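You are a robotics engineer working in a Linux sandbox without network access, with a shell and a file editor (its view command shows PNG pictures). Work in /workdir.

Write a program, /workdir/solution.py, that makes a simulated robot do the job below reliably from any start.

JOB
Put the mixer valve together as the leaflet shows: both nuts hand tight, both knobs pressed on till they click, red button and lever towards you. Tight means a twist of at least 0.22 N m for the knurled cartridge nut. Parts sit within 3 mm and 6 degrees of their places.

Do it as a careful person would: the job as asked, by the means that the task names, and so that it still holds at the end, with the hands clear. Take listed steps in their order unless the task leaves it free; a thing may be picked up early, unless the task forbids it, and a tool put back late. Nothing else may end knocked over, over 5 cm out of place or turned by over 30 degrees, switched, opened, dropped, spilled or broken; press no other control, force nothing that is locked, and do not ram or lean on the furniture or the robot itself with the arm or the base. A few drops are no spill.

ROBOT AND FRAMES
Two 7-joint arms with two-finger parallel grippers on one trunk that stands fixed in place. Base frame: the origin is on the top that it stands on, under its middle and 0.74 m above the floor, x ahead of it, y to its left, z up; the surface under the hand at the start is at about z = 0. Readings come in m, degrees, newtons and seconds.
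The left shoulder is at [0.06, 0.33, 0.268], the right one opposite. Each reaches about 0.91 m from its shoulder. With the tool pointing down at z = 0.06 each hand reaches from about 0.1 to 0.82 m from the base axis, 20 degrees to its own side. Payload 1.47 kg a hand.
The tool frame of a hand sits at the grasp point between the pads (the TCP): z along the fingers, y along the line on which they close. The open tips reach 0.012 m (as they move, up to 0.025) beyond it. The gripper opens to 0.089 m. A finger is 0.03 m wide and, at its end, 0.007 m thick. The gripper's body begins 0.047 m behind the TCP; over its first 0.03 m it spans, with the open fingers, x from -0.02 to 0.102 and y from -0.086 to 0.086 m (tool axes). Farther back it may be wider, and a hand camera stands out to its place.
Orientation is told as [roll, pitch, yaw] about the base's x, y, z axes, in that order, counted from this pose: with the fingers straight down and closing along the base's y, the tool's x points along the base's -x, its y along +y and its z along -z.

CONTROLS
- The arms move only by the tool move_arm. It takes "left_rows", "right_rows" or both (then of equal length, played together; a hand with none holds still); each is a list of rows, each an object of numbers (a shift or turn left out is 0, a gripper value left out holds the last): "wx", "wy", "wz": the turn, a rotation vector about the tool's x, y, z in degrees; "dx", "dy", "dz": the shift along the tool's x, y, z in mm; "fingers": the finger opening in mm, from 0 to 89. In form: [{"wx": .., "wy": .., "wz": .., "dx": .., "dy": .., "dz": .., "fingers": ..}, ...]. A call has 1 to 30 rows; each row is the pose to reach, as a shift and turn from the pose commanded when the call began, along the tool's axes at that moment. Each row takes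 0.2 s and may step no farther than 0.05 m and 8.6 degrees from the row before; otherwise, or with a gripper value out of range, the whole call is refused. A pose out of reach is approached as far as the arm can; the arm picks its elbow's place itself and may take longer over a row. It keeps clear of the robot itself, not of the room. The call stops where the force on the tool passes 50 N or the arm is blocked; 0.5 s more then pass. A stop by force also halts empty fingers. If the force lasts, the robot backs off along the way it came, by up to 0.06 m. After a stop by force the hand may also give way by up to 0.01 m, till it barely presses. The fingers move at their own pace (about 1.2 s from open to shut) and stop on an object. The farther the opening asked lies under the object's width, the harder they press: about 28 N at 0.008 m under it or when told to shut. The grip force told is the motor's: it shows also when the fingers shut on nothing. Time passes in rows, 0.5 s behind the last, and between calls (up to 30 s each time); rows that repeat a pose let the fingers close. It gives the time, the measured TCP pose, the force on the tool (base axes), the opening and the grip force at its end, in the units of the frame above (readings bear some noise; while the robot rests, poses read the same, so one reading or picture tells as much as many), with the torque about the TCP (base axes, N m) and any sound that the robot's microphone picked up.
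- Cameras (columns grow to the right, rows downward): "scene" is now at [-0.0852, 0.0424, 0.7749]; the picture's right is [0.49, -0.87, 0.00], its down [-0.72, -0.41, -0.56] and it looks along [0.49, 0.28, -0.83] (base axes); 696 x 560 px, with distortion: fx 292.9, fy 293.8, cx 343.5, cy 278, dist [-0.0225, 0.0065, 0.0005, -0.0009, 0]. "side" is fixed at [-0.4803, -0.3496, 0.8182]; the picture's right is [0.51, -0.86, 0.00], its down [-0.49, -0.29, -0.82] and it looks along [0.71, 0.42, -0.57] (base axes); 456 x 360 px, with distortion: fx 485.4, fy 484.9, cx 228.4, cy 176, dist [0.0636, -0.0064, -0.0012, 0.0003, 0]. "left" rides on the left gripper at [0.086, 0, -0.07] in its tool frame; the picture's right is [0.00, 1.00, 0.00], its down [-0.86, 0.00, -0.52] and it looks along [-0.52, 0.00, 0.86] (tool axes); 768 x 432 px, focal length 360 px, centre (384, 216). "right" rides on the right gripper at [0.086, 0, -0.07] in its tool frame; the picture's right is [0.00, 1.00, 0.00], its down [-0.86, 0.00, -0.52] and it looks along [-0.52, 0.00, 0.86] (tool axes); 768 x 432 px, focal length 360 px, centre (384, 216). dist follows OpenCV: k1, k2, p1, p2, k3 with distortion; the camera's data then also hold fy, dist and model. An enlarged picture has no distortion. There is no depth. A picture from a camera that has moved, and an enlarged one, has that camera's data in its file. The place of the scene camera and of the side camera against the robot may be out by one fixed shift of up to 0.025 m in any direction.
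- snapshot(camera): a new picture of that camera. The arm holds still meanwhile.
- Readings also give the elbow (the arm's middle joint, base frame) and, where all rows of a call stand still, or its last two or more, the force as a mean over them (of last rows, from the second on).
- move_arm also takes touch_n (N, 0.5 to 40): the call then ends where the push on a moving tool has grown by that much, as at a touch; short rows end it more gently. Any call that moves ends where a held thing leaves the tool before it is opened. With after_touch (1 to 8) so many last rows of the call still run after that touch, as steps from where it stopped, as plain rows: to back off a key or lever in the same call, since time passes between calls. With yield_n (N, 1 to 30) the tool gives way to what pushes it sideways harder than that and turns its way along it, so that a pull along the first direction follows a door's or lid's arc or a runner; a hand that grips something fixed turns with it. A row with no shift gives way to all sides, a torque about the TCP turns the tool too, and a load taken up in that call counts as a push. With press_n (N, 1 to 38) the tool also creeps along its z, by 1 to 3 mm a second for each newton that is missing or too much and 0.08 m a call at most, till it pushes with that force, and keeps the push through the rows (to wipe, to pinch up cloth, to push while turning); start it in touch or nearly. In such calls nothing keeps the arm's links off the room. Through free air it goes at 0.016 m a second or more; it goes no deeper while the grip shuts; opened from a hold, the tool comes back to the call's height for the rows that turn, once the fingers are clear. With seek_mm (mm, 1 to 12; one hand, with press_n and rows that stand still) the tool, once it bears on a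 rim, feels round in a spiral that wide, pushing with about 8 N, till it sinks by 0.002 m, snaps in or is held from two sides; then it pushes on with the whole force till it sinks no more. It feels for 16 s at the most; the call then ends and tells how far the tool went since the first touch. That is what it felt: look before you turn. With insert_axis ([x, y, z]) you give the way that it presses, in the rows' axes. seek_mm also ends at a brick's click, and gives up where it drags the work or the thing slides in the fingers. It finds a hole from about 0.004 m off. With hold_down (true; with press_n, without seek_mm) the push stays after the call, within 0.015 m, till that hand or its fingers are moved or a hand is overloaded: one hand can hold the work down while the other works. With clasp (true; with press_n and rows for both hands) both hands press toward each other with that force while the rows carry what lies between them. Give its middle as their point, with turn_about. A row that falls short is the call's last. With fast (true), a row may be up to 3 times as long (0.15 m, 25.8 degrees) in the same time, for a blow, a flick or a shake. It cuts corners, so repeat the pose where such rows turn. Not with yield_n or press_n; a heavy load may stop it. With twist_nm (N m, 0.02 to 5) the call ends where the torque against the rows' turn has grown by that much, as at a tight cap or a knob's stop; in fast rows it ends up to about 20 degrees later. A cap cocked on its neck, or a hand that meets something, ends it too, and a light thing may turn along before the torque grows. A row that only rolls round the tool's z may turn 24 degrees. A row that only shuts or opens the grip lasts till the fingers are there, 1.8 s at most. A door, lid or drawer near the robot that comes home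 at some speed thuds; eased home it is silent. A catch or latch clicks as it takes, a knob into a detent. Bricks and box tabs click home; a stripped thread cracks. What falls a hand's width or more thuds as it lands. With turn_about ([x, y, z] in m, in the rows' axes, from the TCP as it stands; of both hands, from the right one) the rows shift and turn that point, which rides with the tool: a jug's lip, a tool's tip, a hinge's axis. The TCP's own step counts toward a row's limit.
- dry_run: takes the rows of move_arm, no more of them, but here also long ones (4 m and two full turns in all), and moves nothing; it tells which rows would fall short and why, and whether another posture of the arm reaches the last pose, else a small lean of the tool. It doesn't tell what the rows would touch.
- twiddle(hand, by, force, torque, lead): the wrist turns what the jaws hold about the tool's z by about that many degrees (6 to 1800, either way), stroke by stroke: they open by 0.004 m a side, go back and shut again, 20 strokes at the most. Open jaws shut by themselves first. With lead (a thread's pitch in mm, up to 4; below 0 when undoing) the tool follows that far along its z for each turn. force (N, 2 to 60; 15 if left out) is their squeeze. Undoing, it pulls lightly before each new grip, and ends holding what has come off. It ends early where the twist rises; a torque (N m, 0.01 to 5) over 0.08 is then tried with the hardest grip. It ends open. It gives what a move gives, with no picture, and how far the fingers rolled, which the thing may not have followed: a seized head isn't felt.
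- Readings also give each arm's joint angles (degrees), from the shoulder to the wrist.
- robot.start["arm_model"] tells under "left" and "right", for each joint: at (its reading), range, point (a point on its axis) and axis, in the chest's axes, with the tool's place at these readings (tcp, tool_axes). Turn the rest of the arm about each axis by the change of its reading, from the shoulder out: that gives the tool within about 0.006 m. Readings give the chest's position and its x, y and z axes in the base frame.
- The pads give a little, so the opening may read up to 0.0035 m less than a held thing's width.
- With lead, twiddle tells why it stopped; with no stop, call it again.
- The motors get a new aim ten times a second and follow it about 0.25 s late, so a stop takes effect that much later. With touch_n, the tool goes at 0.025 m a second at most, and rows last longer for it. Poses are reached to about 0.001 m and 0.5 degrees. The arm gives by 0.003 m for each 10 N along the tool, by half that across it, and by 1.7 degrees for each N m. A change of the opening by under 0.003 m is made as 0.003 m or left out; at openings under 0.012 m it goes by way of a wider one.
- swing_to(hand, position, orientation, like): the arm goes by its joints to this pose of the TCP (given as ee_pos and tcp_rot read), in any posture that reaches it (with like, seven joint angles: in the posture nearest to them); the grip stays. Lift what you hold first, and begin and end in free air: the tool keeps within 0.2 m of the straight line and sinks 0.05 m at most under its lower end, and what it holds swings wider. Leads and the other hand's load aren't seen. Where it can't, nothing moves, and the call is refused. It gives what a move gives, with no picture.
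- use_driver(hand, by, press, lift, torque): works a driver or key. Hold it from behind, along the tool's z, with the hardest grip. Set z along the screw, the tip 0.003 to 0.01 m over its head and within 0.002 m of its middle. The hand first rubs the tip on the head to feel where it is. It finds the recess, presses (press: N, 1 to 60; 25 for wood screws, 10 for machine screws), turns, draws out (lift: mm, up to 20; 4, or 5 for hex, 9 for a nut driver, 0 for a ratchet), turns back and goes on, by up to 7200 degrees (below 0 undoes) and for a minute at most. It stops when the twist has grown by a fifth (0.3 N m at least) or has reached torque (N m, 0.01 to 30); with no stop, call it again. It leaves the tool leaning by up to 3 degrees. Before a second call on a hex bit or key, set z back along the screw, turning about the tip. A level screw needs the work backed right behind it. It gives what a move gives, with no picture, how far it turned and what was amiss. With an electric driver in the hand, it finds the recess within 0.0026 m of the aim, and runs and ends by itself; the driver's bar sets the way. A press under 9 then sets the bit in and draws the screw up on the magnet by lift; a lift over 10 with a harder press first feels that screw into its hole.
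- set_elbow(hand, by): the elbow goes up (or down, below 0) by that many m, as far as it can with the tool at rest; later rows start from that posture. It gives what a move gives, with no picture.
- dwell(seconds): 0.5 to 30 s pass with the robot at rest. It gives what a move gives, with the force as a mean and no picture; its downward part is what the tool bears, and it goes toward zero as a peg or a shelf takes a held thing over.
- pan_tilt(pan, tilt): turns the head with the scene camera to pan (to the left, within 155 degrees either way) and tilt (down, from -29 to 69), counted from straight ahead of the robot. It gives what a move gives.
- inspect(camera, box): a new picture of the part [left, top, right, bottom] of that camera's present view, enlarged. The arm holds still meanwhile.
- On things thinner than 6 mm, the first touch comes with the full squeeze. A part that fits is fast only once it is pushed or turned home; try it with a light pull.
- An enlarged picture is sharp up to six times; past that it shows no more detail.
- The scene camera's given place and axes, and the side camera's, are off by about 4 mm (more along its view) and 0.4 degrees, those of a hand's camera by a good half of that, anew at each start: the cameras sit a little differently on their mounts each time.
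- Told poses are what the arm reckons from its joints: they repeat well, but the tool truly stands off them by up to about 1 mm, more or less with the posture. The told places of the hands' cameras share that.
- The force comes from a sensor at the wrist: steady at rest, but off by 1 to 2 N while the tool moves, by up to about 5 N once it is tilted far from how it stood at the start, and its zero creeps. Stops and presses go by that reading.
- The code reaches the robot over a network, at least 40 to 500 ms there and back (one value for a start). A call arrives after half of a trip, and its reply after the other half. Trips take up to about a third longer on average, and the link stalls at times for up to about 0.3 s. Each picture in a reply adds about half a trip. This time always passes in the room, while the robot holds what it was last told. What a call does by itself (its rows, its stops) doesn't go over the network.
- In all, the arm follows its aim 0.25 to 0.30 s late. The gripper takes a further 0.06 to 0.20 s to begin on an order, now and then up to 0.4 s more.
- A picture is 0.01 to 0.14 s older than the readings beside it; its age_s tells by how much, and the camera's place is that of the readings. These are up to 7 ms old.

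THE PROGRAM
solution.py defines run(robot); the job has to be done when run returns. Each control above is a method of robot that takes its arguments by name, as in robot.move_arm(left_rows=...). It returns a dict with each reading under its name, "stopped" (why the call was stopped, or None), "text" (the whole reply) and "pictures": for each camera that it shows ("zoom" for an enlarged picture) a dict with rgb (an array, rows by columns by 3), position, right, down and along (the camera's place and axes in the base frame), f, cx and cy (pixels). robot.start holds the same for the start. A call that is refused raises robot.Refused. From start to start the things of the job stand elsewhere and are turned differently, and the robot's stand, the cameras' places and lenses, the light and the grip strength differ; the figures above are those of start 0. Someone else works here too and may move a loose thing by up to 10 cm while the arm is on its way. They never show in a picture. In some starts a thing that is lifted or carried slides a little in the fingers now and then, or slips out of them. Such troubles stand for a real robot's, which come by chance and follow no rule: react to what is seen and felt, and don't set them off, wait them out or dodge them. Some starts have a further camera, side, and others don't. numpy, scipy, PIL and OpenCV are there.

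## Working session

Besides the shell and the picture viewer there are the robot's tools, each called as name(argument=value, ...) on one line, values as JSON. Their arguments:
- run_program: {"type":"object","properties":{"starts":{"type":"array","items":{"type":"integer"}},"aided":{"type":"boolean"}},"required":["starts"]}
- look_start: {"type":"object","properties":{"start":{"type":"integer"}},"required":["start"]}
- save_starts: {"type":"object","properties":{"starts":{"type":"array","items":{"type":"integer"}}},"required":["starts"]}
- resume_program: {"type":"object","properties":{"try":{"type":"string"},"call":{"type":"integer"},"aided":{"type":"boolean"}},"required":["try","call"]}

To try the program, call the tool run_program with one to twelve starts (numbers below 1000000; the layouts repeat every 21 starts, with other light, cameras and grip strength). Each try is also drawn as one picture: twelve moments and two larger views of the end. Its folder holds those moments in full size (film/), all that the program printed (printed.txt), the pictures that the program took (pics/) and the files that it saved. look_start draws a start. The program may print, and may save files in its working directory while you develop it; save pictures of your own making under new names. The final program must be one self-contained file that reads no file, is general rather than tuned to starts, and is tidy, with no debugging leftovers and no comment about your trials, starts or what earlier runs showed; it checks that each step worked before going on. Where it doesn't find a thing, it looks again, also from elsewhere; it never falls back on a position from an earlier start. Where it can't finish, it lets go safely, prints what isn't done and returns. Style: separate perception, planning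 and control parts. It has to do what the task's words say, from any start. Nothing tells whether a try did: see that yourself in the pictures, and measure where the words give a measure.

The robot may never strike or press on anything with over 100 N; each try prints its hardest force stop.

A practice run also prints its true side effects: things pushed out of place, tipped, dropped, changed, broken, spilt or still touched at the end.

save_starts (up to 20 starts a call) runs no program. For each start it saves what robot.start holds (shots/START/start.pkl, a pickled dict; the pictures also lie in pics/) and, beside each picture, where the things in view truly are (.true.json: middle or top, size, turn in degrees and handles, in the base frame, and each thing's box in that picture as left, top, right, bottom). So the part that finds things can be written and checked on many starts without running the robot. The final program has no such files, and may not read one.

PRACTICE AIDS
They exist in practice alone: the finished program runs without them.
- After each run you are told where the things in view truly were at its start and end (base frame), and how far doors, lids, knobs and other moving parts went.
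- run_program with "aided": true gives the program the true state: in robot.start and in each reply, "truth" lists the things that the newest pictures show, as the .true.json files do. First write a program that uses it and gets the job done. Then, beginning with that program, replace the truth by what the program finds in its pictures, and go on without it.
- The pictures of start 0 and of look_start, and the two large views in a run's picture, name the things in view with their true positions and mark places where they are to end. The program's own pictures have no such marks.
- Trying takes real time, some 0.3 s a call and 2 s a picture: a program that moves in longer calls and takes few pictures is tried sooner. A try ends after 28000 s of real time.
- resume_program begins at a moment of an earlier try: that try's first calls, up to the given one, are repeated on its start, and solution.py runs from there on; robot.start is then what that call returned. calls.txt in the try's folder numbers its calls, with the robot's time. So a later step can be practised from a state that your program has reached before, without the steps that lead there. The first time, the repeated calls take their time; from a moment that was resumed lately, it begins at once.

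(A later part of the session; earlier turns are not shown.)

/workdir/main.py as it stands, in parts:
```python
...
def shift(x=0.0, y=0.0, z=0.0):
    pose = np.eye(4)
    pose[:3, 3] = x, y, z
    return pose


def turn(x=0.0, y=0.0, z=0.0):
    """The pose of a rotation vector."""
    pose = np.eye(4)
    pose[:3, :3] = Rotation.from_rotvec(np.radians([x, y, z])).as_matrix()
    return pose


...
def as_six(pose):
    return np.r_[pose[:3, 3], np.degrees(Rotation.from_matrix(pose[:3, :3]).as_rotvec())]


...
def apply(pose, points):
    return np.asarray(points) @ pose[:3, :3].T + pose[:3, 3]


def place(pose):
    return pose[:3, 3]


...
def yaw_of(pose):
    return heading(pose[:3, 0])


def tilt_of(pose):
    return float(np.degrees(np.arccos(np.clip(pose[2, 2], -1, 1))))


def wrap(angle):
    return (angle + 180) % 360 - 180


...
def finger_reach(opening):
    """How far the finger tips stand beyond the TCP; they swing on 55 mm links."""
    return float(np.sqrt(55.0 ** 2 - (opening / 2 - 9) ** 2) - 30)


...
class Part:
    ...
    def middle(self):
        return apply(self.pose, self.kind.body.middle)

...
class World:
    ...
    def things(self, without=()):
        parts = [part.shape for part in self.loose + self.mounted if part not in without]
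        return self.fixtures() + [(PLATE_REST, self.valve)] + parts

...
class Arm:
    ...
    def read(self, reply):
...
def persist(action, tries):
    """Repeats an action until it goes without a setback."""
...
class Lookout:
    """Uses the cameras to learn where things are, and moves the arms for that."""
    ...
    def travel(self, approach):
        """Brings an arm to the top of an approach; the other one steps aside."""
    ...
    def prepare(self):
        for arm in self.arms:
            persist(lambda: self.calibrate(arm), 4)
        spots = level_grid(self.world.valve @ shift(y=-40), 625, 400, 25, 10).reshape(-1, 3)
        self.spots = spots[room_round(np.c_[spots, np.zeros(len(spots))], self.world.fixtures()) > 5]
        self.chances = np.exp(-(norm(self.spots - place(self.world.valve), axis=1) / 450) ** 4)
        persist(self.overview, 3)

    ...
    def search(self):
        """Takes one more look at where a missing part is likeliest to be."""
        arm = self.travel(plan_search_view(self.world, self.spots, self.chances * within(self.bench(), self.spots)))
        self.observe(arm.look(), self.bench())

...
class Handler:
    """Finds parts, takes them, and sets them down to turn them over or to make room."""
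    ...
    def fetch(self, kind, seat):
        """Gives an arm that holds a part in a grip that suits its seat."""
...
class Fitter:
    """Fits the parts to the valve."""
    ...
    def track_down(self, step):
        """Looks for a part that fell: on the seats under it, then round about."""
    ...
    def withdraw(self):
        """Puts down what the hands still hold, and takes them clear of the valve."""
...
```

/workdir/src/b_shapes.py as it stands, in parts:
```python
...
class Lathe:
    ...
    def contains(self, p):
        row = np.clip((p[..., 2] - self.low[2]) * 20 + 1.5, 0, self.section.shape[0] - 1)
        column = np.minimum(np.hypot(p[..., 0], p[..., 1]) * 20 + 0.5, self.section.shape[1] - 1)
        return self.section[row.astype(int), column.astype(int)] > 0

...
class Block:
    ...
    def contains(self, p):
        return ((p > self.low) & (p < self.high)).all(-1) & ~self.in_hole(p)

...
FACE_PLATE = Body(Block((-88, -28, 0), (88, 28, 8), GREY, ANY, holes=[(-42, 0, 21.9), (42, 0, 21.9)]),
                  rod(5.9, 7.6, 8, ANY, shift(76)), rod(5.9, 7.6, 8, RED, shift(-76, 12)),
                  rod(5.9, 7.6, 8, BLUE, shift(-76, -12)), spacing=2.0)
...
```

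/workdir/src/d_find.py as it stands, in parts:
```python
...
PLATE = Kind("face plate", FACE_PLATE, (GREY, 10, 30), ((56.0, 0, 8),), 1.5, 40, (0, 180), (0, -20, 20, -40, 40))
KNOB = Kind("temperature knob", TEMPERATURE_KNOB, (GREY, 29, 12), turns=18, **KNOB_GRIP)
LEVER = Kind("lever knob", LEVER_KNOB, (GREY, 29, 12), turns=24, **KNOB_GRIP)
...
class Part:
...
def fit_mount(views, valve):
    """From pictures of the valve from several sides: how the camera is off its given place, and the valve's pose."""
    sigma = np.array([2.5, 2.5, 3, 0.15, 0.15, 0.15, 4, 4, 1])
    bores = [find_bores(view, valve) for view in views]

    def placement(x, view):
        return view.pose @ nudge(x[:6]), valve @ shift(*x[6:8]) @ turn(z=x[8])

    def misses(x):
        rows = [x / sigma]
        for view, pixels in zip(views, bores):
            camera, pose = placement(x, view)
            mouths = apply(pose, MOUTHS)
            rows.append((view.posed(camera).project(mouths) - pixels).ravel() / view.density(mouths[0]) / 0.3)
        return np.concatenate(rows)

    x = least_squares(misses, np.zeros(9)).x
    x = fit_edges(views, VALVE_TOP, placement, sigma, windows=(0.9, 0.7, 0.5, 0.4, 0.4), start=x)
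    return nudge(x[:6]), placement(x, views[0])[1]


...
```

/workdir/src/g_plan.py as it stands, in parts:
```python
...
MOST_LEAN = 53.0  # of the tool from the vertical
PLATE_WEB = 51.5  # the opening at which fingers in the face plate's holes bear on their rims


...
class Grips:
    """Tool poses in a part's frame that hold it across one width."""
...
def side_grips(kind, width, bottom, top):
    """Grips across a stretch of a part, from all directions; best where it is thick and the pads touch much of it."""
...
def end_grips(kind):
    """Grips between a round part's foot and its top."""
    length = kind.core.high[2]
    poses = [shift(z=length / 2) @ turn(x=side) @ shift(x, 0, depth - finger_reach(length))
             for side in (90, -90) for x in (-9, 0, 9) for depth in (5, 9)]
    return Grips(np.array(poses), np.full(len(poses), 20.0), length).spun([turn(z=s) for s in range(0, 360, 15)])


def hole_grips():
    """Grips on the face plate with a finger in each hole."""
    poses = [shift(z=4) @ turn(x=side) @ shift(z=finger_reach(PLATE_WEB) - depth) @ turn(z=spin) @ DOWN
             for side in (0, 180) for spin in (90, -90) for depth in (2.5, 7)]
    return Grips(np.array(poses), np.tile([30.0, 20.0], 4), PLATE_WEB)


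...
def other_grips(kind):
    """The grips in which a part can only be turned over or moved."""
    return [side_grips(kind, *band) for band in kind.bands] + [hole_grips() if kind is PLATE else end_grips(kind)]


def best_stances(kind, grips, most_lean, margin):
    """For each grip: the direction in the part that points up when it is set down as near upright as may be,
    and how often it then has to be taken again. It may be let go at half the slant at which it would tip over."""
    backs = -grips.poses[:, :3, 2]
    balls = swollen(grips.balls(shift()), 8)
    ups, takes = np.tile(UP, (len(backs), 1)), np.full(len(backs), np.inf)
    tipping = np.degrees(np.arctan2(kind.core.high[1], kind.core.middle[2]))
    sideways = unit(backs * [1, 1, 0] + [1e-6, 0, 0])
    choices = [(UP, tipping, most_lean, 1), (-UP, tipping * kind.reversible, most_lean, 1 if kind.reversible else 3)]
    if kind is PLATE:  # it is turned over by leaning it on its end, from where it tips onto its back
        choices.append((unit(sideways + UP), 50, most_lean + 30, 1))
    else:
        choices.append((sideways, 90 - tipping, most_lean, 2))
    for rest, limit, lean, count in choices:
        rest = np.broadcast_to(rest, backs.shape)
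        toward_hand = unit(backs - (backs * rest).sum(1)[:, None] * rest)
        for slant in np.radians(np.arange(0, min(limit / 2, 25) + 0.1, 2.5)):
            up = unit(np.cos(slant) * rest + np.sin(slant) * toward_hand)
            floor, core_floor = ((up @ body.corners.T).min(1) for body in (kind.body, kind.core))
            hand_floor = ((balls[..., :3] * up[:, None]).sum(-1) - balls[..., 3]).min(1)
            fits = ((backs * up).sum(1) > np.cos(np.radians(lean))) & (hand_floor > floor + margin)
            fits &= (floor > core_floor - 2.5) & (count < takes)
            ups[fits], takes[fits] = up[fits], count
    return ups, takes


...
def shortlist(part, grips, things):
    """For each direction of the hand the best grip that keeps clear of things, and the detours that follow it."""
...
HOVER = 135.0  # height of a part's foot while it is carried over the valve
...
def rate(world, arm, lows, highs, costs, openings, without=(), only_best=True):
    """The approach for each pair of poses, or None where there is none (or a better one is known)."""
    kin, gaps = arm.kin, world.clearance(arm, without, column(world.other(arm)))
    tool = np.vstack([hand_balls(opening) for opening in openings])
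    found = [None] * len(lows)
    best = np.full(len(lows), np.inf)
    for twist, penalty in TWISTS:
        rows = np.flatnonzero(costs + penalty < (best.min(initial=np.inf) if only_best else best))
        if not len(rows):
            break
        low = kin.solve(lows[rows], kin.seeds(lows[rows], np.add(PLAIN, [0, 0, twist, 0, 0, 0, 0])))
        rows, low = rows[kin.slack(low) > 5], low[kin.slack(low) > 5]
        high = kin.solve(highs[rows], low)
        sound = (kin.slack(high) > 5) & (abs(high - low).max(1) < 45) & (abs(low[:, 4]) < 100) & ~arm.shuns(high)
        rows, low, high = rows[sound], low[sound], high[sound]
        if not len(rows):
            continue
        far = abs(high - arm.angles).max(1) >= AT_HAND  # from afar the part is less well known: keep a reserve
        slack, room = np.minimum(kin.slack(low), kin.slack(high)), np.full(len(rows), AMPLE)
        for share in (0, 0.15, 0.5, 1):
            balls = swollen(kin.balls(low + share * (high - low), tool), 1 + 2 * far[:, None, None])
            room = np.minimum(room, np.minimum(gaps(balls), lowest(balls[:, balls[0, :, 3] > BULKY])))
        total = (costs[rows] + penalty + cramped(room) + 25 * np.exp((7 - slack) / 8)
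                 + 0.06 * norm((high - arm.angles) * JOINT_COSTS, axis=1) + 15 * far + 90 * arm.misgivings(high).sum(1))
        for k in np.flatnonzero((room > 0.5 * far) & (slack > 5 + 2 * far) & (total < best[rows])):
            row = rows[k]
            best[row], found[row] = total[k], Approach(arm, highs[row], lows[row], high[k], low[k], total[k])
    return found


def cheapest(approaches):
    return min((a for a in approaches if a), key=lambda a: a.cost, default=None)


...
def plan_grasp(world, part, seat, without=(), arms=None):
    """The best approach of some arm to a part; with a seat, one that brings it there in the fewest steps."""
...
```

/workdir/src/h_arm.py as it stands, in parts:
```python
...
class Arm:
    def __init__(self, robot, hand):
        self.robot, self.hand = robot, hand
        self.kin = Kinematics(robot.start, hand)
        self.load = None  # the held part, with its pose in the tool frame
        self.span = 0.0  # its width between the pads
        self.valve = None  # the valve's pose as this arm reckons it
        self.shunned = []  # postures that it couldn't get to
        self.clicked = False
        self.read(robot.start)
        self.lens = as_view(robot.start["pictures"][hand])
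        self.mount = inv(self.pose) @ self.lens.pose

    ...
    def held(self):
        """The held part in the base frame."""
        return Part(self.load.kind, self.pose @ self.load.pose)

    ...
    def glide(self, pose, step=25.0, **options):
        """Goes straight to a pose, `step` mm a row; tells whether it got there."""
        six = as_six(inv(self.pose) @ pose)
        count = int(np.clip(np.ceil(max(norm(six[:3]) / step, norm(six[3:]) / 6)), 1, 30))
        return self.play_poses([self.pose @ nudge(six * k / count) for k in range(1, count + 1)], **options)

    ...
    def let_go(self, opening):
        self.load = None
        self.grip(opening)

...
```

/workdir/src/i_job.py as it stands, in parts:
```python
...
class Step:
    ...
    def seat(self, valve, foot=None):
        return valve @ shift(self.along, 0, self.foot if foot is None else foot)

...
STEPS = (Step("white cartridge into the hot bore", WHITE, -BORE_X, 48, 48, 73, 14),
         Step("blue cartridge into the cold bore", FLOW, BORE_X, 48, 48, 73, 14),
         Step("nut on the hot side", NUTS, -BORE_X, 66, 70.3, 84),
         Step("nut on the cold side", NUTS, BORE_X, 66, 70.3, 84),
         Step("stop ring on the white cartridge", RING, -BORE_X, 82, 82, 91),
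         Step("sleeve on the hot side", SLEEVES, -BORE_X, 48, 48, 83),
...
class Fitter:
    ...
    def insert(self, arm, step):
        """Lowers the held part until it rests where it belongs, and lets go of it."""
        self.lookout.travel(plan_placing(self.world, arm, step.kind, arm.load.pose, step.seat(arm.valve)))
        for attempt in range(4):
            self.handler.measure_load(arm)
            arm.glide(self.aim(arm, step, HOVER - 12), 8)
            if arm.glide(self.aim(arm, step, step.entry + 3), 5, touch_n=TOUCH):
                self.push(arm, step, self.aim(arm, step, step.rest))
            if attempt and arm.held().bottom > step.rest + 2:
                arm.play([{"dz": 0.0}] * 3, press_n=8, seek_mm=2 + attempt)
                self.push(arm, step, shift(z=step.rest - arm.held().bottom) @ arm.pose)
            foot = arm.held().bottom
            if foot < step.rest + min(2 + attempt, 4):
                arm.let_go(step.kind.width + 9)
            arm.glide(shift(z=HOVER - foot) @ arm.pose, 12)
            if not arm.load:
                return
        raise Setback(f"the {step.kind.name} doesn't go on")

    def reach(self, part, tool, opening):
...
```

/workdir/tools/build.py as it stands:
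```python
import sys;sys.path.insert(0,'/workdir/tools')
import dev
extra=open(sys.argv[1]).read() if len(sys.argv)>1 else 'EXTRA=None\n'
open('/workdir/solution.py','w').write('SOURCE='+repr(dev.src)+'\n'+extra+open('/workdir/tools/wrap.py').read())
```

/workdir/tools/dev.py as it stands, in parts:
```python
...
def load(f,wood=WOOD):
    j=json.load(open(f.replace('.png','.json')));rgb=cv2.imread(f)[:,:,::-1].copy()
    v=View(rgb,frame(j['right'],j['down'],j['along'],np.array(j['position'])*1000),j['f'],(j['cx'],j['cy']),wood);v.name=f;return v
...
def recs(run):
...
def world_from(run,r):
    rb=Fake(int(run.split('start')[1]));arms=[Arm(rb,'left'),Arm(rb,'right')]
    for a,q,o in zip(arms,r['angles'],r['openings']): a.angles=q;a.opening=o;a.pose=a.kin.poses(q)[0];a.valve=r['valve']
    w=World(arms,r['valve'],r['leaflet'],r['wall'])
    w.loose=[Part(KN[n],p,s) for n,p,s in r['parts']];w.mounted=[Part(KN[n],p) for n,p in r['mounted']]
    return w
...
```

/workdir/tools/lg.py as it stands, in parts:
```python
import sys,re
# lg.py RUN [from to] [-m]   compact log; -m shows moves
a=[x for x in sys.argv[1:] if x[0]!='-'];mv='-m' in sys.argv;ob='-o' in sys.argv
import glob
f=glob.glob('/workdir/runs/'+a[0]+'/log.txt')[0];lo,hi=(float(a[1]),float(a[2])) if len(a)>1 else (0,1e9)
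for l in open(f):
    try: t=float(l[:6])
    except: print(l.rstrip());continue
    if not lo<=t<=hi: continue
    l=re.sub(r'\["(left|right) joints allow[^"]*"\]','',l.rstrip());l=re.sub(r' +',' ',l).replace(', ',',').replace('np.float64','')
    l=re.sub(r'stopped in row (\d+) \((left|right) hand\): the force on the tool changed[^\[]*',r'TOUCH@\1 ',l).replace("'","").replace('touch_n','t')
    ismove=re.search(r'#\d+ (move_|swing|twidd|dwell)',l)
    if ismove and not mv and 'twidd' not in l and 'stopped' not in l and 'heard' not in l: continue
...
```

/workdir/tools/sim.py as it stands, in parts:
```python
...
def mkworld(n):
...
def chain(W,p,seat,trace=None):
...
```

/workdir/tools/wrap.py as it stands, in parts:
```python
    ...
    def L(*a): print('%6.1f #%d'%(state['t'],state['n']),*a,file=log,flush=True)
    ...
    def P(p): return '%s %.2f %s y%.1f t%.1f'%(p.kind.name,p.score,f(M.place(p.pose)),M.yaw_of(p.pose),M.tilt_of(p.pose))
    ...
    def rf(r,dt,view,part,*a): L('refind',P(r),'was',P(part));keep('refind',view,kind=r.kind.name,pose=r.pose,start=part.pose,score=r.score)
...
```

View /tmp/m1.png

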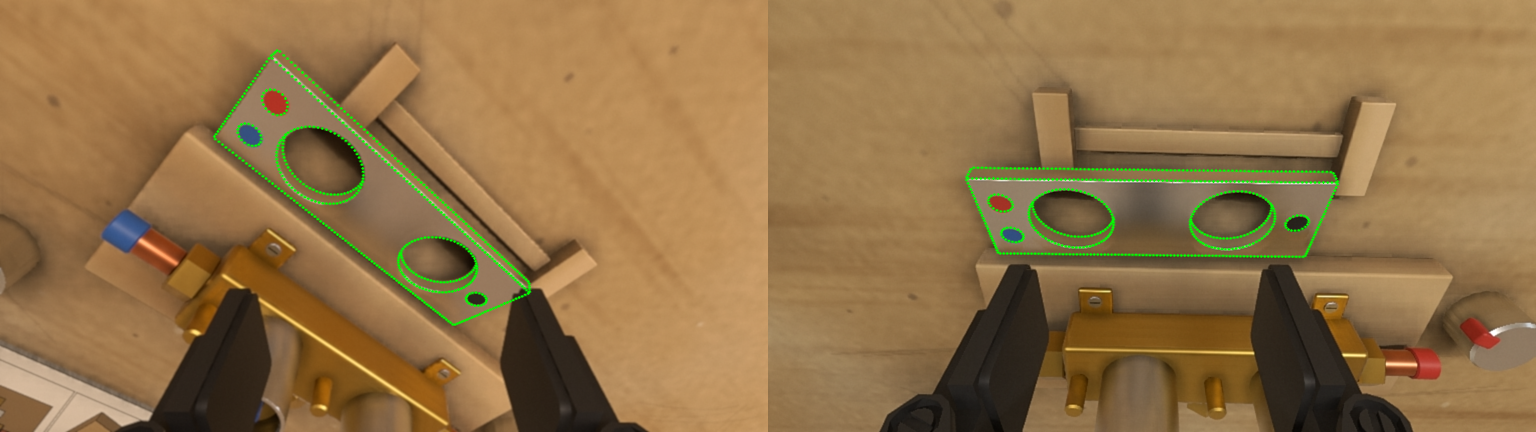

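```bash
cd /workdir; cat > /tmp/e.py <<'EOF'
import sys;sys.path.insert(0,'/tmp');from ed import sub
sub('d_find.py','sigma = np.array([2.5, 2.5, 3, 0.15, 0.15, 0.15, 4, 4, 1])','sigma = np.array([2.5, 2.5, 4.5, 0.15, 0.15, 0.15, 5, 5, 1])')
sub('i_job.py','''            foot = arm.held().bottom
            if foot < step.rest + min(2 + attempt, 4):
                arm.let_go(step.kind.width + 9)
            arm.glide(shift(z=HOVER - foot) @ arm.pose, 12)
            if not arm.load:
                return
        raise''','''            foot = arm.held().bottom
            above = shift(z=HOVER - foot) @ arm.pose
            if foot < step.rest + min(2 + attempt, 4) or not arm.glide(above, 5, touch_n=25):  # home, or stuck fast
                arm.let_go(step.kind.width + 9)
                arm.glide(above, 12)
                return
        arm.failures += 1
        raise''')
sub('h_arm.py','''        self.clicked = False
        self.read''','''        self.failures = 0  # how often it couldn't put a part on
        self.clicked = False
        self.read''')
sub('g_plan.py','''    found = [None] * len(lows)
    best = np.full(len(lows), np.inf)
''','''    found, best, costs = [None] * len(lows), np.full(len(lows), np.inf), costs + 20 * arm.failures
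''')
EOF
python3 /tmp/e.py; grep -n -A6 "^FACE_PLATE" src/b_shapes.py; cat tools/x_plate.py | head -50; cat > /tmp/q10.py <<'EOF'
import sys;sys.path.insert(0,'/workdir/tools')
from sim import *
from scipy.optimize import linprog
G=np.array([(x,y) for x in np.linspace(FACE_PLATE.low[0],FACE_PLATE.high[0],45) for y in np.linspace(-28,28,15) if min(np.hypot(x-42,y),np.hypot(x+42,y))>22])
def height(things,xy):
    zs=np.arange(0.5,115,1.);pts=np.array([[*p,z] for p in xy for z in zs]);ins=np.zeros(len(pts),bool)
    for b,pose in things:
        if norm(apply(pose,b.middle)[:2]-xy.mean(0))<b.size+95: ins|=b.contains(apply(inv(pose),pts))
    return (ins.reshape(len(xy),-1)*(zs+.5)).max(1)
def sample(seed):
    rng=np.random.default_rng(seed)
    while 1:
        W=mkworld(int(rng.integers(20)));W.loose=[p for p in W.loose if p.kind in (KNOB,LEVER)]
        W.mounted=[Part(s.kind,s.seat(W.valve)) for s in STEPS[:7]]
        yaw=yaw_of(W.valve)+(rng.normal(0,15) if rng.random()<.7 else rng.uniform(0,360))
        base=shift(*apply(W.valve,[rng.normal(0,70),rng.uniform(-170,100),0]))@turn(z=yaw)
        a=b=0;th=W.things()
        for it in range(3):
            R=turn(y=-np.degrees(np.arctan(a)))@turn(x=np.degrees(np.arctan(b)/1))
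            loc=apply(R,np.c_[G,np.zeros(len(G))])[:,:2];h=height(th,apply(base,np.c_[loc,np.zeros(len(G))])[:,:2])
            r=linprog([1,0,0],A_ub=-np.c_[np.ones(len(G)),loc],b_ub=-h,bounds=[(None,None)]*3);z,a,b=r.x
        pose=base@shift(z=z+.3)@turn(y=-np.degrees(np.arctan(a)))@turn(x=np.degrees(np.arctan(b/np.hypot(1,a))))
        if tilt_of(pose)>42 or z>60: continue
        if rng.random()<.25: pose=pose@shift(z=8)@turn(x=180)
        p=Part(PLATE,pose,.8);W.loose.append(p);return W,p
def show(a): return a and (a.arm.hand[0],round(a.cost),round(float(a.width)),round(a.opening-a.width),a.detours,round(180-tilt_of(a.low)))
if __name__=='__main__':
  for seed in range(int(sys.argv[1]),int(sys.argv[2])):
    W,p=sample(seed);a=plan_grasp(W,p,STEPS[7].seat(W.valve));mr=None
    if not a: mr=[o.kind.name for o in sorted(W.loose,key=lambda o:norm(o.middle-p.middle))[1:4] if plan_grasp(W,p,None,[o]) and plan_grasp(W,o,None)]
    q=inv(W.valve)@p.pose
    print(seed,apply(inv(W.valve),p.middle).round(),'yaw %.0f'%wrap(yaw_of(q)),'n',q[:3,2],show(a),mr,flush=True)
EOF
python3 -c "import sys;sys.path.insert(0,'tools');import dev"
(timeout 560 python3 /tmp/q10.py 0 90 > /tmp/q3a.txt &  timeout 560 python3 /tmp/q10.py 100 190 > /tmp/q3b.txt; wait); cat /tmp/q3[ab].txt | wc -l; echo holes; cat /tmp/q3[ab].txt | grep -c ", 52, ";cat /tmp/q3[ab].txt | grep "None \["
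```

```text
219:FACE_PLATE = Body(Block((-88, -28, 0), (88, 28, 8), GREY, ANY, holes=[(-42, 0, 21.9), (42, 0, 21.9)]),
220-                  rod(5.9, 7.6, 8, ANY, shift(76)), rod(5.9, 7.6, 8, RED, shift(-76, 12)),
221-                  rod(5.9, 7.6, 8, BLUE, shift(-76, -12)), spacing=2.0)
222-BARE_KNOB = Body(Lathe((6.3, 0, CHROME), (20.7, 0, CHROME), (20.7, 27.4, ANY), (19.5, 29, CHROME), (0, 29, ANY),
223-                       (0, 17, ANY), (4.1, 17, ANY), (4.1, 2.2, ANY)))
224-TEMPERATURE_KNOB = Body(*BARE_KNOB.pieces, Block((-4.4, -25.7, 17.5), (4.4, -12.3, 30.5), RED))
225-LEVER_KNOB = Body(*BARE_KNOB.pieces, Block((-1.2, -19, 28.6), (1.2, -4, 29), ANY),
def EXTRA(M,L,state,keep):
    import numpy as np
    def run(robot):
        lk=M.Lookout(robot);lk.prepare();F=M.Fitter(lk);W=lk.world;S=M.STEPS
        rng=np.random.default_rng(int(abs(robot.start['left_ee_pos'][0])*1e5)+int(robot.start['pictures']['scene']['f']*10))
        for k in (0,1,5,6): F.carry_out(S[k])
        step=S[7]
        def get():
            try:
                if F.dropped: F.track_down(step)
                return F.handler.fetch(step.kind,step.seat(W.valve))
            except M.Slipped as s: F.dropped=s.part;raise
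        for k in range(8):
            if state['t']>1500: break
            try: arm=M.persist(get,8)
            except M.GiveUp as e: print('GIVEUP',e);return
            print('%.0f GOT'%state['t'])
            for a in W.arms: a.shunned.clear()
            steep=k%3==0
            try:
                ap=None
                while not ap:
                    tgt=M.apply(W.valve,[rng.uniform(-200,200),rng.uniform(-200,-120),rng.uniform(130,160)] if steep else [rng.normal(0,45),rng.normal(-8,22),rng.uniform(130,150)])
                    tl=rng.choice([-1,1])*rng.uniform(75,88) if steep else rng.normal(0,6)
                    yaws=range(0,360,30) if steep else [M.yaw_of(W.valve)+rng.normal(0,18)]
                    poses=np.array([M.shift(*tgt)@M.turn(z=y)@M.turn(x=rng.normal(0,3),y=tl)@M.inv(arm.load.pose) for y in yaws])
                    ap=M.cheapest(M.rate(W,arm,poses,poses,np.zeros(len(poses)),[70]))
                lk.travel(ap)
                part=arm.held();arm.load=None;v=rng.uniform(0,10);d=M.inv(arm.pose)[:3,:3]@(W.valve[:3,1]*.7+W.valve[:3,0]*rng.uniform(-1,1))*v
                arm.play([dict(dx=d[0]*k,dy=d[1]*k,dz=d[2]*k,**({'fingers':80} if k>1 else {})) for k in range(1,4)])
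                arm.grip(80);F.dropped=part
                L('DROP',steep,M.as_six(M.inv(W.valve)@part.pose));print('%.0f DROP'%state['t'],'steep' if steep else '',end=' ')
            except M.Slipped as s: F.dropped=s.part
            except M.Setback as e: L('skip',e)
        try: F.carry_out(step);print('PLATE ON')
        except M.GiveUp as e: print('GIVEUP',e)
        F.withdraw()
    M.run=run
    o=M.Lookout.examine
    def ex(s,arm,part):
        r=o(s,arm,part)
        if part.kind is M.PLATE:
            T=state.get('truth',[]);T=T.get('things',T) if isinstance(T,dict) else T
            L('TRUE',[(t['centre'],t['tilt'],t['yaw']) for t in T if 'plate' in t['name']])
            print('[t%.0f z%.0f]'%(M.tilt_of(r.pose),r.middle[2]) if r else '[no]',end=' ')
        return r
    M.Lookout.examine=ex
180
holes
7
5 [  30. -157.   14.] yaw -174 n [ 0.02 -0.33  0.94] None []
24 [-90.  54.  26.] yaw 9 n [-0.1   0.62  0.78] None []
32 [34. 56. 46.] yaw -12 n [0.26 0.49 0.84] None []
74 [ 12. -29.  26.] yaw 1 n [0.02 0.4  0.92] None []
144 [ 50. -89.  11.] yaw -3 n [-0.01 -0.25 -0.97] None []
145 [ 11. -97.  14.] yaw 2 n [-0.    0.33  0.94] None []
146 [-85.  77.  26.] yaw -6 n [-0.06 -0.64 -0.76] None []
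178 [ -5. -94.  13.] yaw 1 n [-0.    0.3   0.95] None []
```

```bash
cd /workdir; cat > /tmp/e.py <<'EOF'
import sys;sys.path.insert(0,'/tmp');from ed import sub
sub('g_plan.py','''PLATE_WEB = 51.5  # the opening at which fingers in the face plate's holes bear on their rims
''','''PLATE_WEBS = ((0, 51.5), (12, 53.0), (24, 56.5))  # lean and opening of fingers that bear on the rims of its holes
''')
sub('g_plan.py','''def hole_grips():
    """Grips on the face plate with a finger in each hole."""
    poses = [shift(z=4) @ turn(x=side) @ shift(z=finger_reach(PLATE_WEB) - depth) @ turn(z=spin) @ DOWN
             for side in (0, 180) for spin in (90, -90) for depth in (2.5, 7)]
    return Grips(np.array(poses), np.tile([30.0, 20.0], 4), PLATE_WEB)
''','''def hole_grips(lean, width):
    """Grips on the face plate with a finger in each hole."""
    depths = 0.2 * max(lean - 10, 0) + np.array([2.0, 3.5, 7.0])
    poses = [shift(z=4) @ turn(x=side + way * lean) @ shift(z=finger_reach(width) - depth) @ turn(z=spin) @ DOWN
             for side in (0, 180) for way in (1, -1) for spin in (90, -90) for depth in depths]
    return Grips(np.array(poses), np.tile([34.0, 27.0, 20.0], 8) + 2 * lean, width)
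''')
sub('g_plan.py','''    return [side_grips(kind, *band) for band in kind.bands] + [hole_grips() if kind is PLATE else end_grips(kind)]
''','''    special = [hole_grips(*web) for web in PLATE_WEBS] if kind is PLATE else [end_grips(kind)]
    return [side_grips(kind, *band) for band in kind.bands] + special
''')
EOF
python3 /tmp/e.py; cat > /tmp/q11.py <<'EOF'
import sys;sys.path.insert(0,'/tmp')
from q10 import *
import sim
for seed in (5,24,32,74,144,145,146,178):
    W,p=sample(seed);print(seed,sim.chain(W,p,STEPS[7].seat(W.valve)))
run='028_start203';R=recs(run)
I=[i for i,r in enumerate(R) if r['tag']=='refind' and r['kind']=='face plate' and r['score']>.55 and norm(place(r['pose'])[:2]-[309,176])<15]
for i in I[::4]:
    r=[x for x in R[:i] if x['tag']=='observe'][-1];W=world_from(run,r)
    p=Part(PLATE,R[i]['pose']);W.loose=[x for x in W.loose if x.kind is not PLATE]+[p];print(P(p),sim.chain(W,p,STEPS[7].seat(W.valve)))
EOF
python3 /tmp/q11.py | sed 's/ q3 [-0-9]* q5 [-0-9]* q6 [-0-9]*//g'
```

```text
5 (' NO GRASP', 99)
24 (' NO GRASP', 99)
32 (' [t33 r r544 c194 w56 lean13 3.9s] ->lean9 [t0 r r400 c30 w56 lean0 0.1s]', 1)
74 (' NO GRASP', 99)
144 (' NO GRASP', 99)
145 (' [t19 r r589 c162 w53 lean7 1.0s] ->lean4 [t0 r r345 c32 w56 lean0 0.1s]', 1)
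146 (' NO GRASP', 99)
178 (' [t17 r r581 c154 w53 lean5 0.9s] ->lean4 [t0 r r450 c28 w56 lean0 0.1s]', 1)
face plate 0.00 [308.9 176.5   8.3] y46 t16 (' [t16 r r565 c188 w56 lean8 0.7s] ->lean14 [t0 l r343 c42 w56 lean0 0.1s]', 1)
face plate 0.00 [309.  175.8   7.4] y46 t13 (' [t13 r r564 c188 w56 lean11 0.9s] ->lean14 [t0 l r343 c42 w56 lean0 0.1s]', 1)
face plate 0.00 [308.8 175.7   5. ] y46 t9 (' [t9 r r564 c165 w53 lean3 0.8s]NOROUTE(route 13s) ->lean10 [t0 l r343 c40 w56 lean0 0.1s]', 1)
face plate 0.00 [310.9 175.6  10.4] y47 t0 (' [t0 r r564 c143 w52 lean0 1.2s]NOROUTE(route 14s) ->lean45 [t0 l r430 c32 w56 lean0 0.1s]', 1)
face plate 0.00 [308.8 176.6   7.3] y46 t14 (' [t14 l r294 c189 w53 lean2 0.8s] ->lean10 [t0 l r367 c32 w56 lean0 0.1s]', 1)
face plate 0.00 [310.5 175.5  10.2] y47 t0 (' [t0 r r564 c143 w52 lean0 1.2s] ->lean45 [t0 l r430 c34 w56 lean0 0.1s]', 1)
```

```bash
cd /workdir; cat > /tmp/e.py <<'EOF'
import sys;sys.path.insert(0,'/tmp');from ed import sub
sub('g_plan.py','''    choices = [(UP, tipping, most_lean, 1), (-UP, tipping * kind.reversible, most_lean, 1 if kind.reversible else 3)]
''','''    flat_top = kind.reversible or kind is PLATE
    choices = [(UP, tipping, most_lean, 1), (-UP, tipping * flat_top, most_lean, 1 if kind.reversible else 3)]
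''')
EOF
python3 /tmp/e.py; cat > /tmp/q11.py <<'EOF'
import sys;sys.path.insert(0,'/tmp')
from q10 import *
import sim
for seed in (5,144):
    W,p=sample(seed);print(seed,p.middle,[(o.kind.name,norm(o.middle-p.middle).round()) for o in W.loose],[len(shortlist(p,g,W.things([p]))[0].poses) for g in other_grips(PLATE)],sim.chain(W,p,STEPS[7].seat(W.valve)))
EOF
python3 /tmp/q11.py | sed 's/ q3 [-0-9]* q5 [-0-9]* q6 [-0-9]*//g'
cat > tools/x_gap.py <<'EOF'
def EXTRA(M,L,state,keep):
    import numpy as np
    def run(robot):
        lk=M.Lookout(robot);lk.prepare();F=M.Fitter(lk);W=lk.world;S=M.STEPS
        rng=np.random.default_rng(int(abs(robot.start['left_ee_pos'][0])*1e5)+int(robot.start['pictures']['scene']['f']*10))
        step=S[7];fake=[M.Part(s.kind,s.seat(W.valve)) for s in S[:7]]
        def get():
            try:
                if F.dropped: F.track_down(step)
                return F.handler.fetch(step.kind,step.seat(W.valve))
            except M.Slipped as s: F.dropped=s.part;raise
        for k in range(4):
            W.mounted=fake
            try: arm=M.persist(get,5)
            except M.GiveUp as e: print('GIVEUP',e);return
            print('%.0f GOT'%state['t']);W.mounted=[]
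            if k==3 or state['t']>520: break
            for a in W.arms: a.shunned.clear()
            try:
                ap=None
                for _ in range(60):
                    pose=W.valve@M.shift(rng.uniform(-30,45),rng.uniform(-97,-86),rng.uniform(24,40))@M.turn(z=rng.normal(0,2))@M.inv(arm.load.pose)
                    ap=M.cheapest(M.rate(W,arm,pose[None],(M.shift(z=70)@pose)[None],np.zeros(1),[66]))
                    if ap: break
                lk.travel(ap);arm.glide(ap.low,8,touch_n=4)
                part=arm.held();arm.let_go(66);arm.glide(ap.high);F.dropped=part
                L('DROP',M.as_six(M.inv(W.valve)@part.pose));print('%.0f DROP'%state['t'],end=' ')
            except M.Slipped as s: F.dropped=s.part
            except M.Setback as e: L('skip',e);print('skip')
        F.withdraw()
    M.run=run
    o=M.Lookout.examine
    def ex(s,arm,part):
        r=o(s,arm,part)
        if part.kind is M.PLATE:
            T=state.get('truth',[]);T=T.get('things',T) if isinstance(T,dict) else T
            L('TRUE',[(t['centre'],t['tilt'],t['yaw']) for t in T if 'plate' in t['name']])
            print('[t%.0f z%.0f]'%(M.tilt_of(r.pose),r.middle[2]) if r else '[no]',end=' ')
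        return r
    M.Lookout.examine=ex
    g=M.Handler.grasp
    def gr(s,ap,part):
        print('w%.1f'%ap.width,end='');g(s,ap,part);print('=%.1f'%ap.arm.span,end=' ')
    M.Handler.grasp=gr
EOF
python3 tools/build.py tools/x_gap.py
```

```text
5 [197.82 243.09  14.18] [('temperature knob', np.float64(351.0)), ('lever knob', np.float64(239.0)), ('face plate', np.float64(0.0))] [14, 0, 1, 0] (' NO GRASP', 99)
144 [303.88 157.29  11.17] [('temperature knob', np.float64(275.0)), ('lever knob', np.float64(100.0)), ('face plate', np.float64(0.0))] [0, 0, 0, 0] (' NO GRASP', 99)
```

run_program(starts=[14,17,1,11], aided=true)

```text
start 14: the program ran to its end; ended at 551 s after 209 calls; force stops 0; side effects: none; picture: runs/029_start14/film.png
truly, at the start (base frame, m): white thermostatic cartridge middle [0.481, 0.094, 0.031], turned -130.0 degrees; chrome sleeve middle [0.604, 0.45, 0.023], turned -109.0 degrees; blue flow cartridge middle [0.44, 0.307, 0.031], turned -90.0 degrees; chrome sleeve middle [0.106, 0.018, 0.023], turned -138.0 degrees; red stop ring middle [0.351, 0.331, 0.005], turned 127.0 degrees; chrome face plate middle [0.205, 0.174, 0.011], turned -71.0 degrees; knurled cartridge nut middle [0.466, 0.355, 0.008], turned 37.0 degrees; temperature knob middle [0.515, 0.274, 0.015], turned -68.0 degrees; knurled cartridge nut middle [0.173, -0.177, 0.008], turned -129.0 degrees; lever knob middle [0.329, -0.061, 0.015], turned -16.0 degrees; leaflet middle [0.566, -0.055, 0.133], turned -131.0 degrees
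truly, at the end (base frame, m): white thermostatic cartridge middle [0.481, 0.094, 0.031], turned -130.0 degrees; chrome sleeve middle [0.604, 0.45, 0.023], turned -109.0 degrees; blue flow cartridge middle [0.44, 0.307, 0.031], turned -90.0 degrees; chrome sleeve middle [0.106, 0.018, 0.023], turned -138.0 degrees; red stop ring middle [0.351, 0.331, 0.005], turned 127.0 degrees; chrome face plate middle [0.219, 0.022, 0.005], turned 113.0 degrees; knurled cartridge nut middle [0.466, 0.355, 0.008], turned 37.0 degrees; temperature knob middle [0.515, 0.274, 0.015], turned -68.0 degrees; knurled cartridge nut middle [0.173, -0.177, 0.008], turned -129.0 degrees; lever knob middle [0.329, -0.061, 0.015], turned -16.0 degrees
[t8 z12] w56.0=56.4 83 GOT
88 travel Slipped('the face plate slipped from the fingers')
s[t0 z10] [t0 z10] w56.0=56.0  132 down [t0 z4] [t0 z4] w56.0=56.0 184 GOT
193 DROP ss[t15 z12] [t16 z12] w56.5=55.6  261 down [t0 z4] [t0 z4] w56.0=56.0 312 GOT
318 travel Slipped('the face plate slipped from the fingers')
s[t15 z13] [t13 z11] [t14 z11] w56.0[t14 z11] w56.0[t14 z11] w56.0ss[t15 z12] [t15 z11] w56.0=56.4 526 GOT
 526 down t 550.9 real 906 cpu 164

start 17: the program ran to its end; ended at 505 s after 196 calls; force stops 0; side effects: none; picture: runs/029_start17/film.png
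truly, at the start (base frame, m): white thermostatic cartridge middle [0.108, -0.136, 0.031], turned 18.0 degrees; chrome sleeve middle [0.42, 0.292, 0.023], turned 45.0 degrees; blue flow cartridge middle [0.37, 0.265, 0.031], turned -76.0 degrees; chrome sleeve middle [0.3, 0.003, 0.023], turned 144.0 degrees; red stop ring middle [0.441, 0.143, 0.005], turned 122.0 degrees; chrome face plate middle [0.173, 0.197, 0.012], turned 53.0 degrees; knurled cartridge nut middle [0.108, -0.037, 0.008], turned 179.0 degrees; temperature knob middle [0.531, 0.276, 0.015], turned -90.0 degrees; knurled cartridge nut middle [0.222, -0.204, 0.008], turned 175.0 degrees; lever knob middle [-0.042, 0.087, 0.015], turned -38.0 degrees; leaflet middle [0.486, -0.051, 0.133], turned -127.0 degrees
truly, at the end (base frame, m): white thermostatic cartridge middle [0.108, -0.136, 0.031], turned 18.0 degrees; chrome sleeve middle [0.42, 0.292, 0.023], turned 45.0 degrees; blue flow cartridge middle [0.37, 0.265, 0.031], turned -76.0 degrees; chrome sleeve middle [0.3, 0.003, 0.023], turned 144.0 degrees; red stop ring middle [0.441, 0.143, 0.005], turned 122.0 degrees; chrome face plate middle [0.206, 0.146, 0.011], turned -136.0 degrees; knurled cartridge nut middle [0.108, -0.037, 0.008], turned 179.0 degrees; temperature knob middle [0.531, 0.276, 0.015], turned -90.0 degrees; knurled cartridge nut middle [0.222, -0.204, 0.008], turned 175.0 degrees; lever knob middle [-0.042, 0.087, 0.015], turned -38.0 degrees; leaflet middle [0.486, -0.051, 0.133], turned -127.0 degrees
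[t17 z12] w56.0=56.5 67 GOT
81 DROP s[t16 z12] [t16 z12] w53.0=53.2  125 down [t0 z4] [t0 z4] w56.0=56.0 174 GOT
186 DROP s[t15 z12] [t14 z11] w53.0=53.2  226 down [t0 z4] [t0 z4] w56.0=56.0 273 GOT
284 DROP s[t13 z13] [t14 z11] w53.0[t14 z11] w53.0s[t13 z11] [t14 z11] w53.0ss449 travel Setback('there is no free way')
ss[t10 z10] 505 travel Setback('there is no free way')
GIVEUP there is no free way
t 505.3 real 879 cpu 204

start 1: the program ran to its end; ended at 553 s after 255 calls; force stops 0; side effects: none; picture: runs/029_start1/film.png
truly, at the start (base frame, m): white thermostatic cartridge middle [0.469, -0.523, 0.031], turned 147.0 degrees; chrome sleeve middle [0.166, -0.073, 0.023], turned -110.0 degrees; blue flow cartridge middle [0.034, -0.072, 0.031], turned -73.0 degrees; chrome sleeve middle [0.656, -0.38, 0.023], turned 143.0 degrees; red stop ring middle [0.321, 0.199, 0.005], turned -31.0 degrees; chrome face plate middle [0.205, -0.367, 0.005], turned -151.0 degrees; knurled cartridge nut middle [0.337, -0.039, 0.008], turned 8.0 degrees; temperature knob middle [0.092, -0.152, 0.015], turned 144.0 degrees; knurled cartridge nut middle [0.361, -0.348, 0.008], turned -97.0 degrees; lever knob middle [0.531, -0.339, 0.015], turned -75.0 degrees; leaflet middle [0.523, 0.001, 0.133], turned -49.0 degrees
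truly, at the end (base frame, m): white thermostatic cartridge middle [0.469, -0.523, 0.031], turned 147.0 degrees; chrome sleeve middle [0.166, -0.073, 0.023], turned -110.0 degrees; blue flow cartridge middle [0.034, -0.072, 0.031], turned -73.0 degrees; chrome sleeve middle [0.656, -0.38, 0.023], turned 143.0 degrees; red stop ring middle [0.321, 0.199, 0.005], turned -31.0 degrees; chrome face plate middle [0.19, 0.076, 0.005], turned 15.0 degrees; knurled cartridge nut middle [0.337, -0.039, 0.008], turned 8.0 degrees; temperature knob middle [0.092, -0.152, 0.015], turned 144.0 degrees; knurled cartridge nut middle [0.361, -0.348, 0.008], turned -97.0 degrees; lever knob middle [0.531, -0.339, 0.015], turned -75.0 degrees
[t0 z4] w56.0=55.9 49 GOT
62 DROP s[t4 z10] w56.0s[t6 z12] w56.0[t6 z13] [t6 z13] w56.0s[t6 z13] [t6 z13] w56.0ss[t5 z11] [t5 z12] w51.5=51.7  300 down [t0 z4] [t0 z4] w56.0=55.9 340 GOT
349 DROP ss[t16 z13] [t17 z12] w53.0=53.2  412 down [t0 z4] [t0 z4] w56.0=55.9 454 GOT
462 DROP s[t13 z11] [t15 z12] w53.0=53.2  500 down [t0 z4] [t0 z4] w56.0=55.9 538 GOT
 538 down t 553.0 real 978 cpu 207

start 11: the program ran to its end; ended at 611 s after 243 calls; force stops 0; side effects: none; picture: runs/029_start11/film.png
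truly, at the start (base frame, m): white thermostatic cartridge middle [0.189, 0.02, 0.031], turned -81.0 degrees; chrome sleeve middle [0.276, 0.407, 0.023], turned -114.0 degrees; blue flow cartridge middle [0.308, 0.537, 0.031], turned 115.0 degrees; chrome sleeve middle [0.419, -0.165, 0.023], turned -4.0 degrees; red stop ring middle [0.205, 0.345, 0.005], turned 80.0 degrees; chrome face plate middle [0.255, 0.17, 0.017], turned -90.0 degrees; knurled cartridge nut middle [0.385, 0.453, 0.008], turned 77.0 degrees; temperature knob middle [0.156, 0.208, 0.015], turned -80.0 degrees; knurled cartridge nut middle [0.21, -0.104, 0.008], turned -135.0 degrees; lever knob middle [0.421, 0.004, 0.015], turned -1.0 degrees; leaflet middle [0.624, 0.215, 0.133], turned -96.0 degrees
truly, at the end (base frame, m): white thermostatic cartridge middle [0.189, 0.021, 0.031], turned -81.0 degrees; chrome sleeve middle [0.276, 0.407, 0.023], turned -114.0 degrees; blue flow cartridge middle [0.308, 0.537, 0.031], turned 115.0 degrees; chrome sleeve middle [0.419, -0.165, 0.023], turned -4.0 degrees; red stop ring middle [0.205, 0.345, 0.005], turned 80.0 degrees; chrome face plate middle [0.283, 0.146, 0.012], turned -86.0 degrees; knurled cartridge nut middle [0.385, 0.453, 0.008], turned 77.0 degrees; temperature knob middle [0.156, 0.208, 0.015], turned -80.0 degrees; knurled cartridge nut middle [0.21, -0.104, 0.008], turned -135.0 degrees; lever knob middle [0.421, 0.004, 0.015], turned -1.0 degrees; leaflet middle [0.624, 0.215, 0.133], turned -96.0 degrees
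[t0 z16] w56.0=56.0 67 GOT
75 DROP s[t15 z11] w53.0=53.6  106 down [t3 z8] [t0 z4] w56.0=56.0 164 GOT
175 DROP s[t16 z12] [t15 z12] w53.0=53.6  223 down [t0 z4] [t0 z4] w56.0s[t0 z4] [t0 z4] w56.0=56.0 320 GOT
330 DROP s[t15 z12] w56.0s[t14 z11] [t16 z12] [t15 z11] [t16 z12] [t15 z11] [t15 z13] [t16 z12] [t15 z11] [t16 z12] [t15 z11] [t15 z11] [t15 z12] w56.0s[t15 z11] [t15 z12] w56.0GIVEUP the fingers missed the face plate
t 610.5 real 999 cpu 214
```

```bash
cd /workdir; cat > /tmp/miss.py <<'EOF'
import sys,re,subprocess
for run in sys.argv[1:]:
    L=subprocess.run(['python3','/workdir/tools/lg.py',run,'-m'],capture_output=True,text=True).stdout.split('\n')
    raw=open('/workdir/runs/%s/log.txt'%run).read().split('\n')
    for i,l in enumerate(L):
        if '{t: 4.0}' in l and i and not any('{t: 4.0}' in x for x in L[i-1:i]) and 'fingers' in L[i-1] and 'plan_grasp' in L[i-2]:
            blk=L[i:i+5];k=[j for j,x in enumerate(blk) if 'fingers: 0.0' in x]
            ok=k and 'fingers' not in blk[k[0]+1]
            if ok: continue
            tr=[x for x in L[:i] if 'TRUE' in x][-1:];rf=[x for x in L[:i] if 'refind' in x][-1]
            print(run[4:],L[i-2].split('s (')[-1][:62],'|',rf.split('refind')[1].split('was')[0][11:],tr[0].split('TRUE')[1] if tr else '')
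            for x in blk[:3]:
                m=re.search(r'-> (\S+) .* F (\S+) .* w (\S+)(.*)',x)
                if m and ('{t: 4' in x or 'fingers: 0.0' in x): print('      ',x[:6],m[1],m[2],m[3],m[4][:50])
EOF
python3 /tmp/miss.py 029_start14 029_start17 029_start1 029_start11
```

```text
start14 right,71.44,detours 0,[363.0,251.1,30.0],lean 8,[60,49,0,78,11 |  0.91 [336.3,221.2,7.1] y-126.7 t14.3   [([0.337,0.221,0.012],14,-126.0)]
        369.6 [368.0,246.8,74.5] [-0.1,-0.4,0.3] 69.2 
        373.2 [363.0,251.7,35.9] [-0.4,0.1,0.0] 68.8  TOUCH@12 
start14 right,71.87,detours 0,[362.9,250.9,29.9],lean 8,[60,49,0,78,11 |  0.90 [336.2,220.9,7.0] y-126.7 t14.3   [([0.337,0.221,0.012],14,-126.0)]
        394.3 [368.9,246.7,74.7] [0.3,-0.3,0.2] 69.2 
        397.9 [363.4,251.1,36.2] [-0.1,0.1,0.2] 69.2  TOUCH@12 
start14 right,72.42,detours 0,[362.9,251.0,29.8],lean 8,[60,49,0,78,11 |  0.90 [336.2,221.0,7.0] y-126.6 t14.4   [([0.337,0.221,0.012],14,-126.0)]
        423.2 [367.5,247.5,74.4] [-0.1,-0.1,0.3] 69.2 
        426.8 [363.5,251.2,36.1] [0.1,-1.2,1.2] 69.2  TOUCH@12 
start17 right,148.5,detours 1,[207.1,146.5,25.5],lean 2,[72,24,0,123,3 |  0.80 [206.1,147.6,6.8] y-136.2 t13.8   [([0.206,0.146,0.011],14,-136.0)]
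        320.9 [207.8,146.0,70.1] [-0.1,0.2,0.0] 66.5 
        324.5 [207.7,146.3,31.2] [-0.4,0.2,0.3] 66.5  TOUCH@12 
start17 right,148.52,detours 1,[207.4,146.8,25.6],lean 2,[72,24,0,123, |  0.79 [206.4,147.9,7.0] y-136.3 t13.9   [([0.206,0.146,0.011],14,-136.0)]
        353.6 [207.2,146.1,70.2] [-0.5,0.4,0.0] 66.5 
        356.9 [208.0,146.7,31.4] [-0.5,0.0,1.0] 66.5  TOUCH@12 
start17 right,148.85,detours 1,[206.6,145.8,25.6],lean 2,[72,24,0,123, |  0.79 [205.5,146.9,7.0] y-136.1 t14.0   [([0.206,0.146,0.011],14,-136.0)]
        403.6 [207.1,144.5,70.7] [-0.3,0.4,-0.2] 66.5 
        407.1 [207.0,146.5,31.4] [-0.7,-0.6,1.8] 66.5  TOUCH@12 
start1 left,95.92,detours 0,[347.2,-286.3,36.1],lean 6,[67,53,0,69,-7 |  0.91 [320.6,-259.0,6.4] y-43.3 t4.0   [([0.32,-0.259,0.013],6,-43.0)]
        81.2  [342.3,-286.0,80.8] [-0.2,0.4,-0.3] 69.5 
        84.2  [347.6,-287.0,36.4] [0.1,0.3,-0.1] 69.5 
        86.4  [334.1,-299.4,40.0] [-8.8,-17.6,0.1] 14.4 
start1 left,82.33,detours 0,[348.6,-284.2,38.5],lean 5,[66,51,0,73,-5 |  0.82 [322.2,-257.2,8.4] y-45.0 t5.7   [([0.322,-0.256,0.013],6,-45.0)]
        116.3 [344.8,-282.7,83.3] [-0.1,-0.1,0.1] 69.2 
        119.3 [348.5,-284.4,38.7] [-0.1,0.2,-0.2] 69.2 
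        121.2 [333.3,-297.4,43.4] [-11.2,-16.9,0.1] 13.7 
start1 left,81.66,detours 0,[347.0,-282.7,39.6],lean 5,[66,50,0,75,-4 |  0.81 [320.5,-256.0,9.3] y-44.9 t6.4   [([0.32,-0.255,0.013],5,-45.0)]
        153.6 [343.5,-281.2,84.9] [0.0,0.0,-0.4] 69.2 
        156.6 [346.8,-282.8,38.5] [0.0,-0.2,-0.1] 69.2 
        158.4 [332.1,-296.0,44.8] [-11.3,-17.2,0.8] 13.3 
start1 left,83.1,detours 0,[345.5,-281.8,39.0],lean 5,[66,51,0,75,-5, |  0.83 [319.3,-254.7,8.7] y-44.9 t5.7   [([0.319,-0.254,0.013],5,-45.0)]
        209.5 [341.4,-280.1,83.2] [-0.2,-0.2,-0.1] 69.2 
        212.5 [345.9,-281.5,39.8] [-0.1,-0.2,-0.1] 69.2 
        214.3 [330.9,-294.9,44.1] [-11.7,-16.4,0.0] 13.3 
start11 right,82.92,detours 0,[283.4,185.4,30.4],lean 9,[64,36,0,100,1 |  0.89 [282.3,145.1,7.9] y-86.2 t15.2   [([0.283,0.146,0.012],15,-86.0)]
        358.2 [290.0,186.0,74.0] [0.2,-0.3,-0.8] 69.6 
        361.6 [284.4,185.7,36.3] [-0.1,-0.5,0.2] 69.6  TOUCH@12 
start11 right,116.98,detours 0,[284.6,186.3,31.1],lean 9,[64,36,0,101, |  0.78 [283.3,146.4,7.9] y-86.2 t15.1   [([0.283,0.146,0.012],15,-86.0)]
        551.8 [291.6,186.7,74.7] [-0.3,0.1,-0.5] 68.4 
        555.2 [285.7,186.0,36.6] [-0.9,-0.2,0.2] 68.4  TOUCH@12 
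start11 right,115.92,detours 0,[284.3,185.9,30.9],lean 9,[64,35,0,101, |  0.79 [283.0,145.9,7.9] y-86.3 t15.2   [([0.283,0.146,0.012],15,-86.0)]
        605.1 [291.2,186.4,75.5] [-0.6,-0.2,-0.4] 68.4 
        608.5 [285.7,186.1,36.8] [-1.2,-0.5,0.7] 68.4  TOUCH@12 
```

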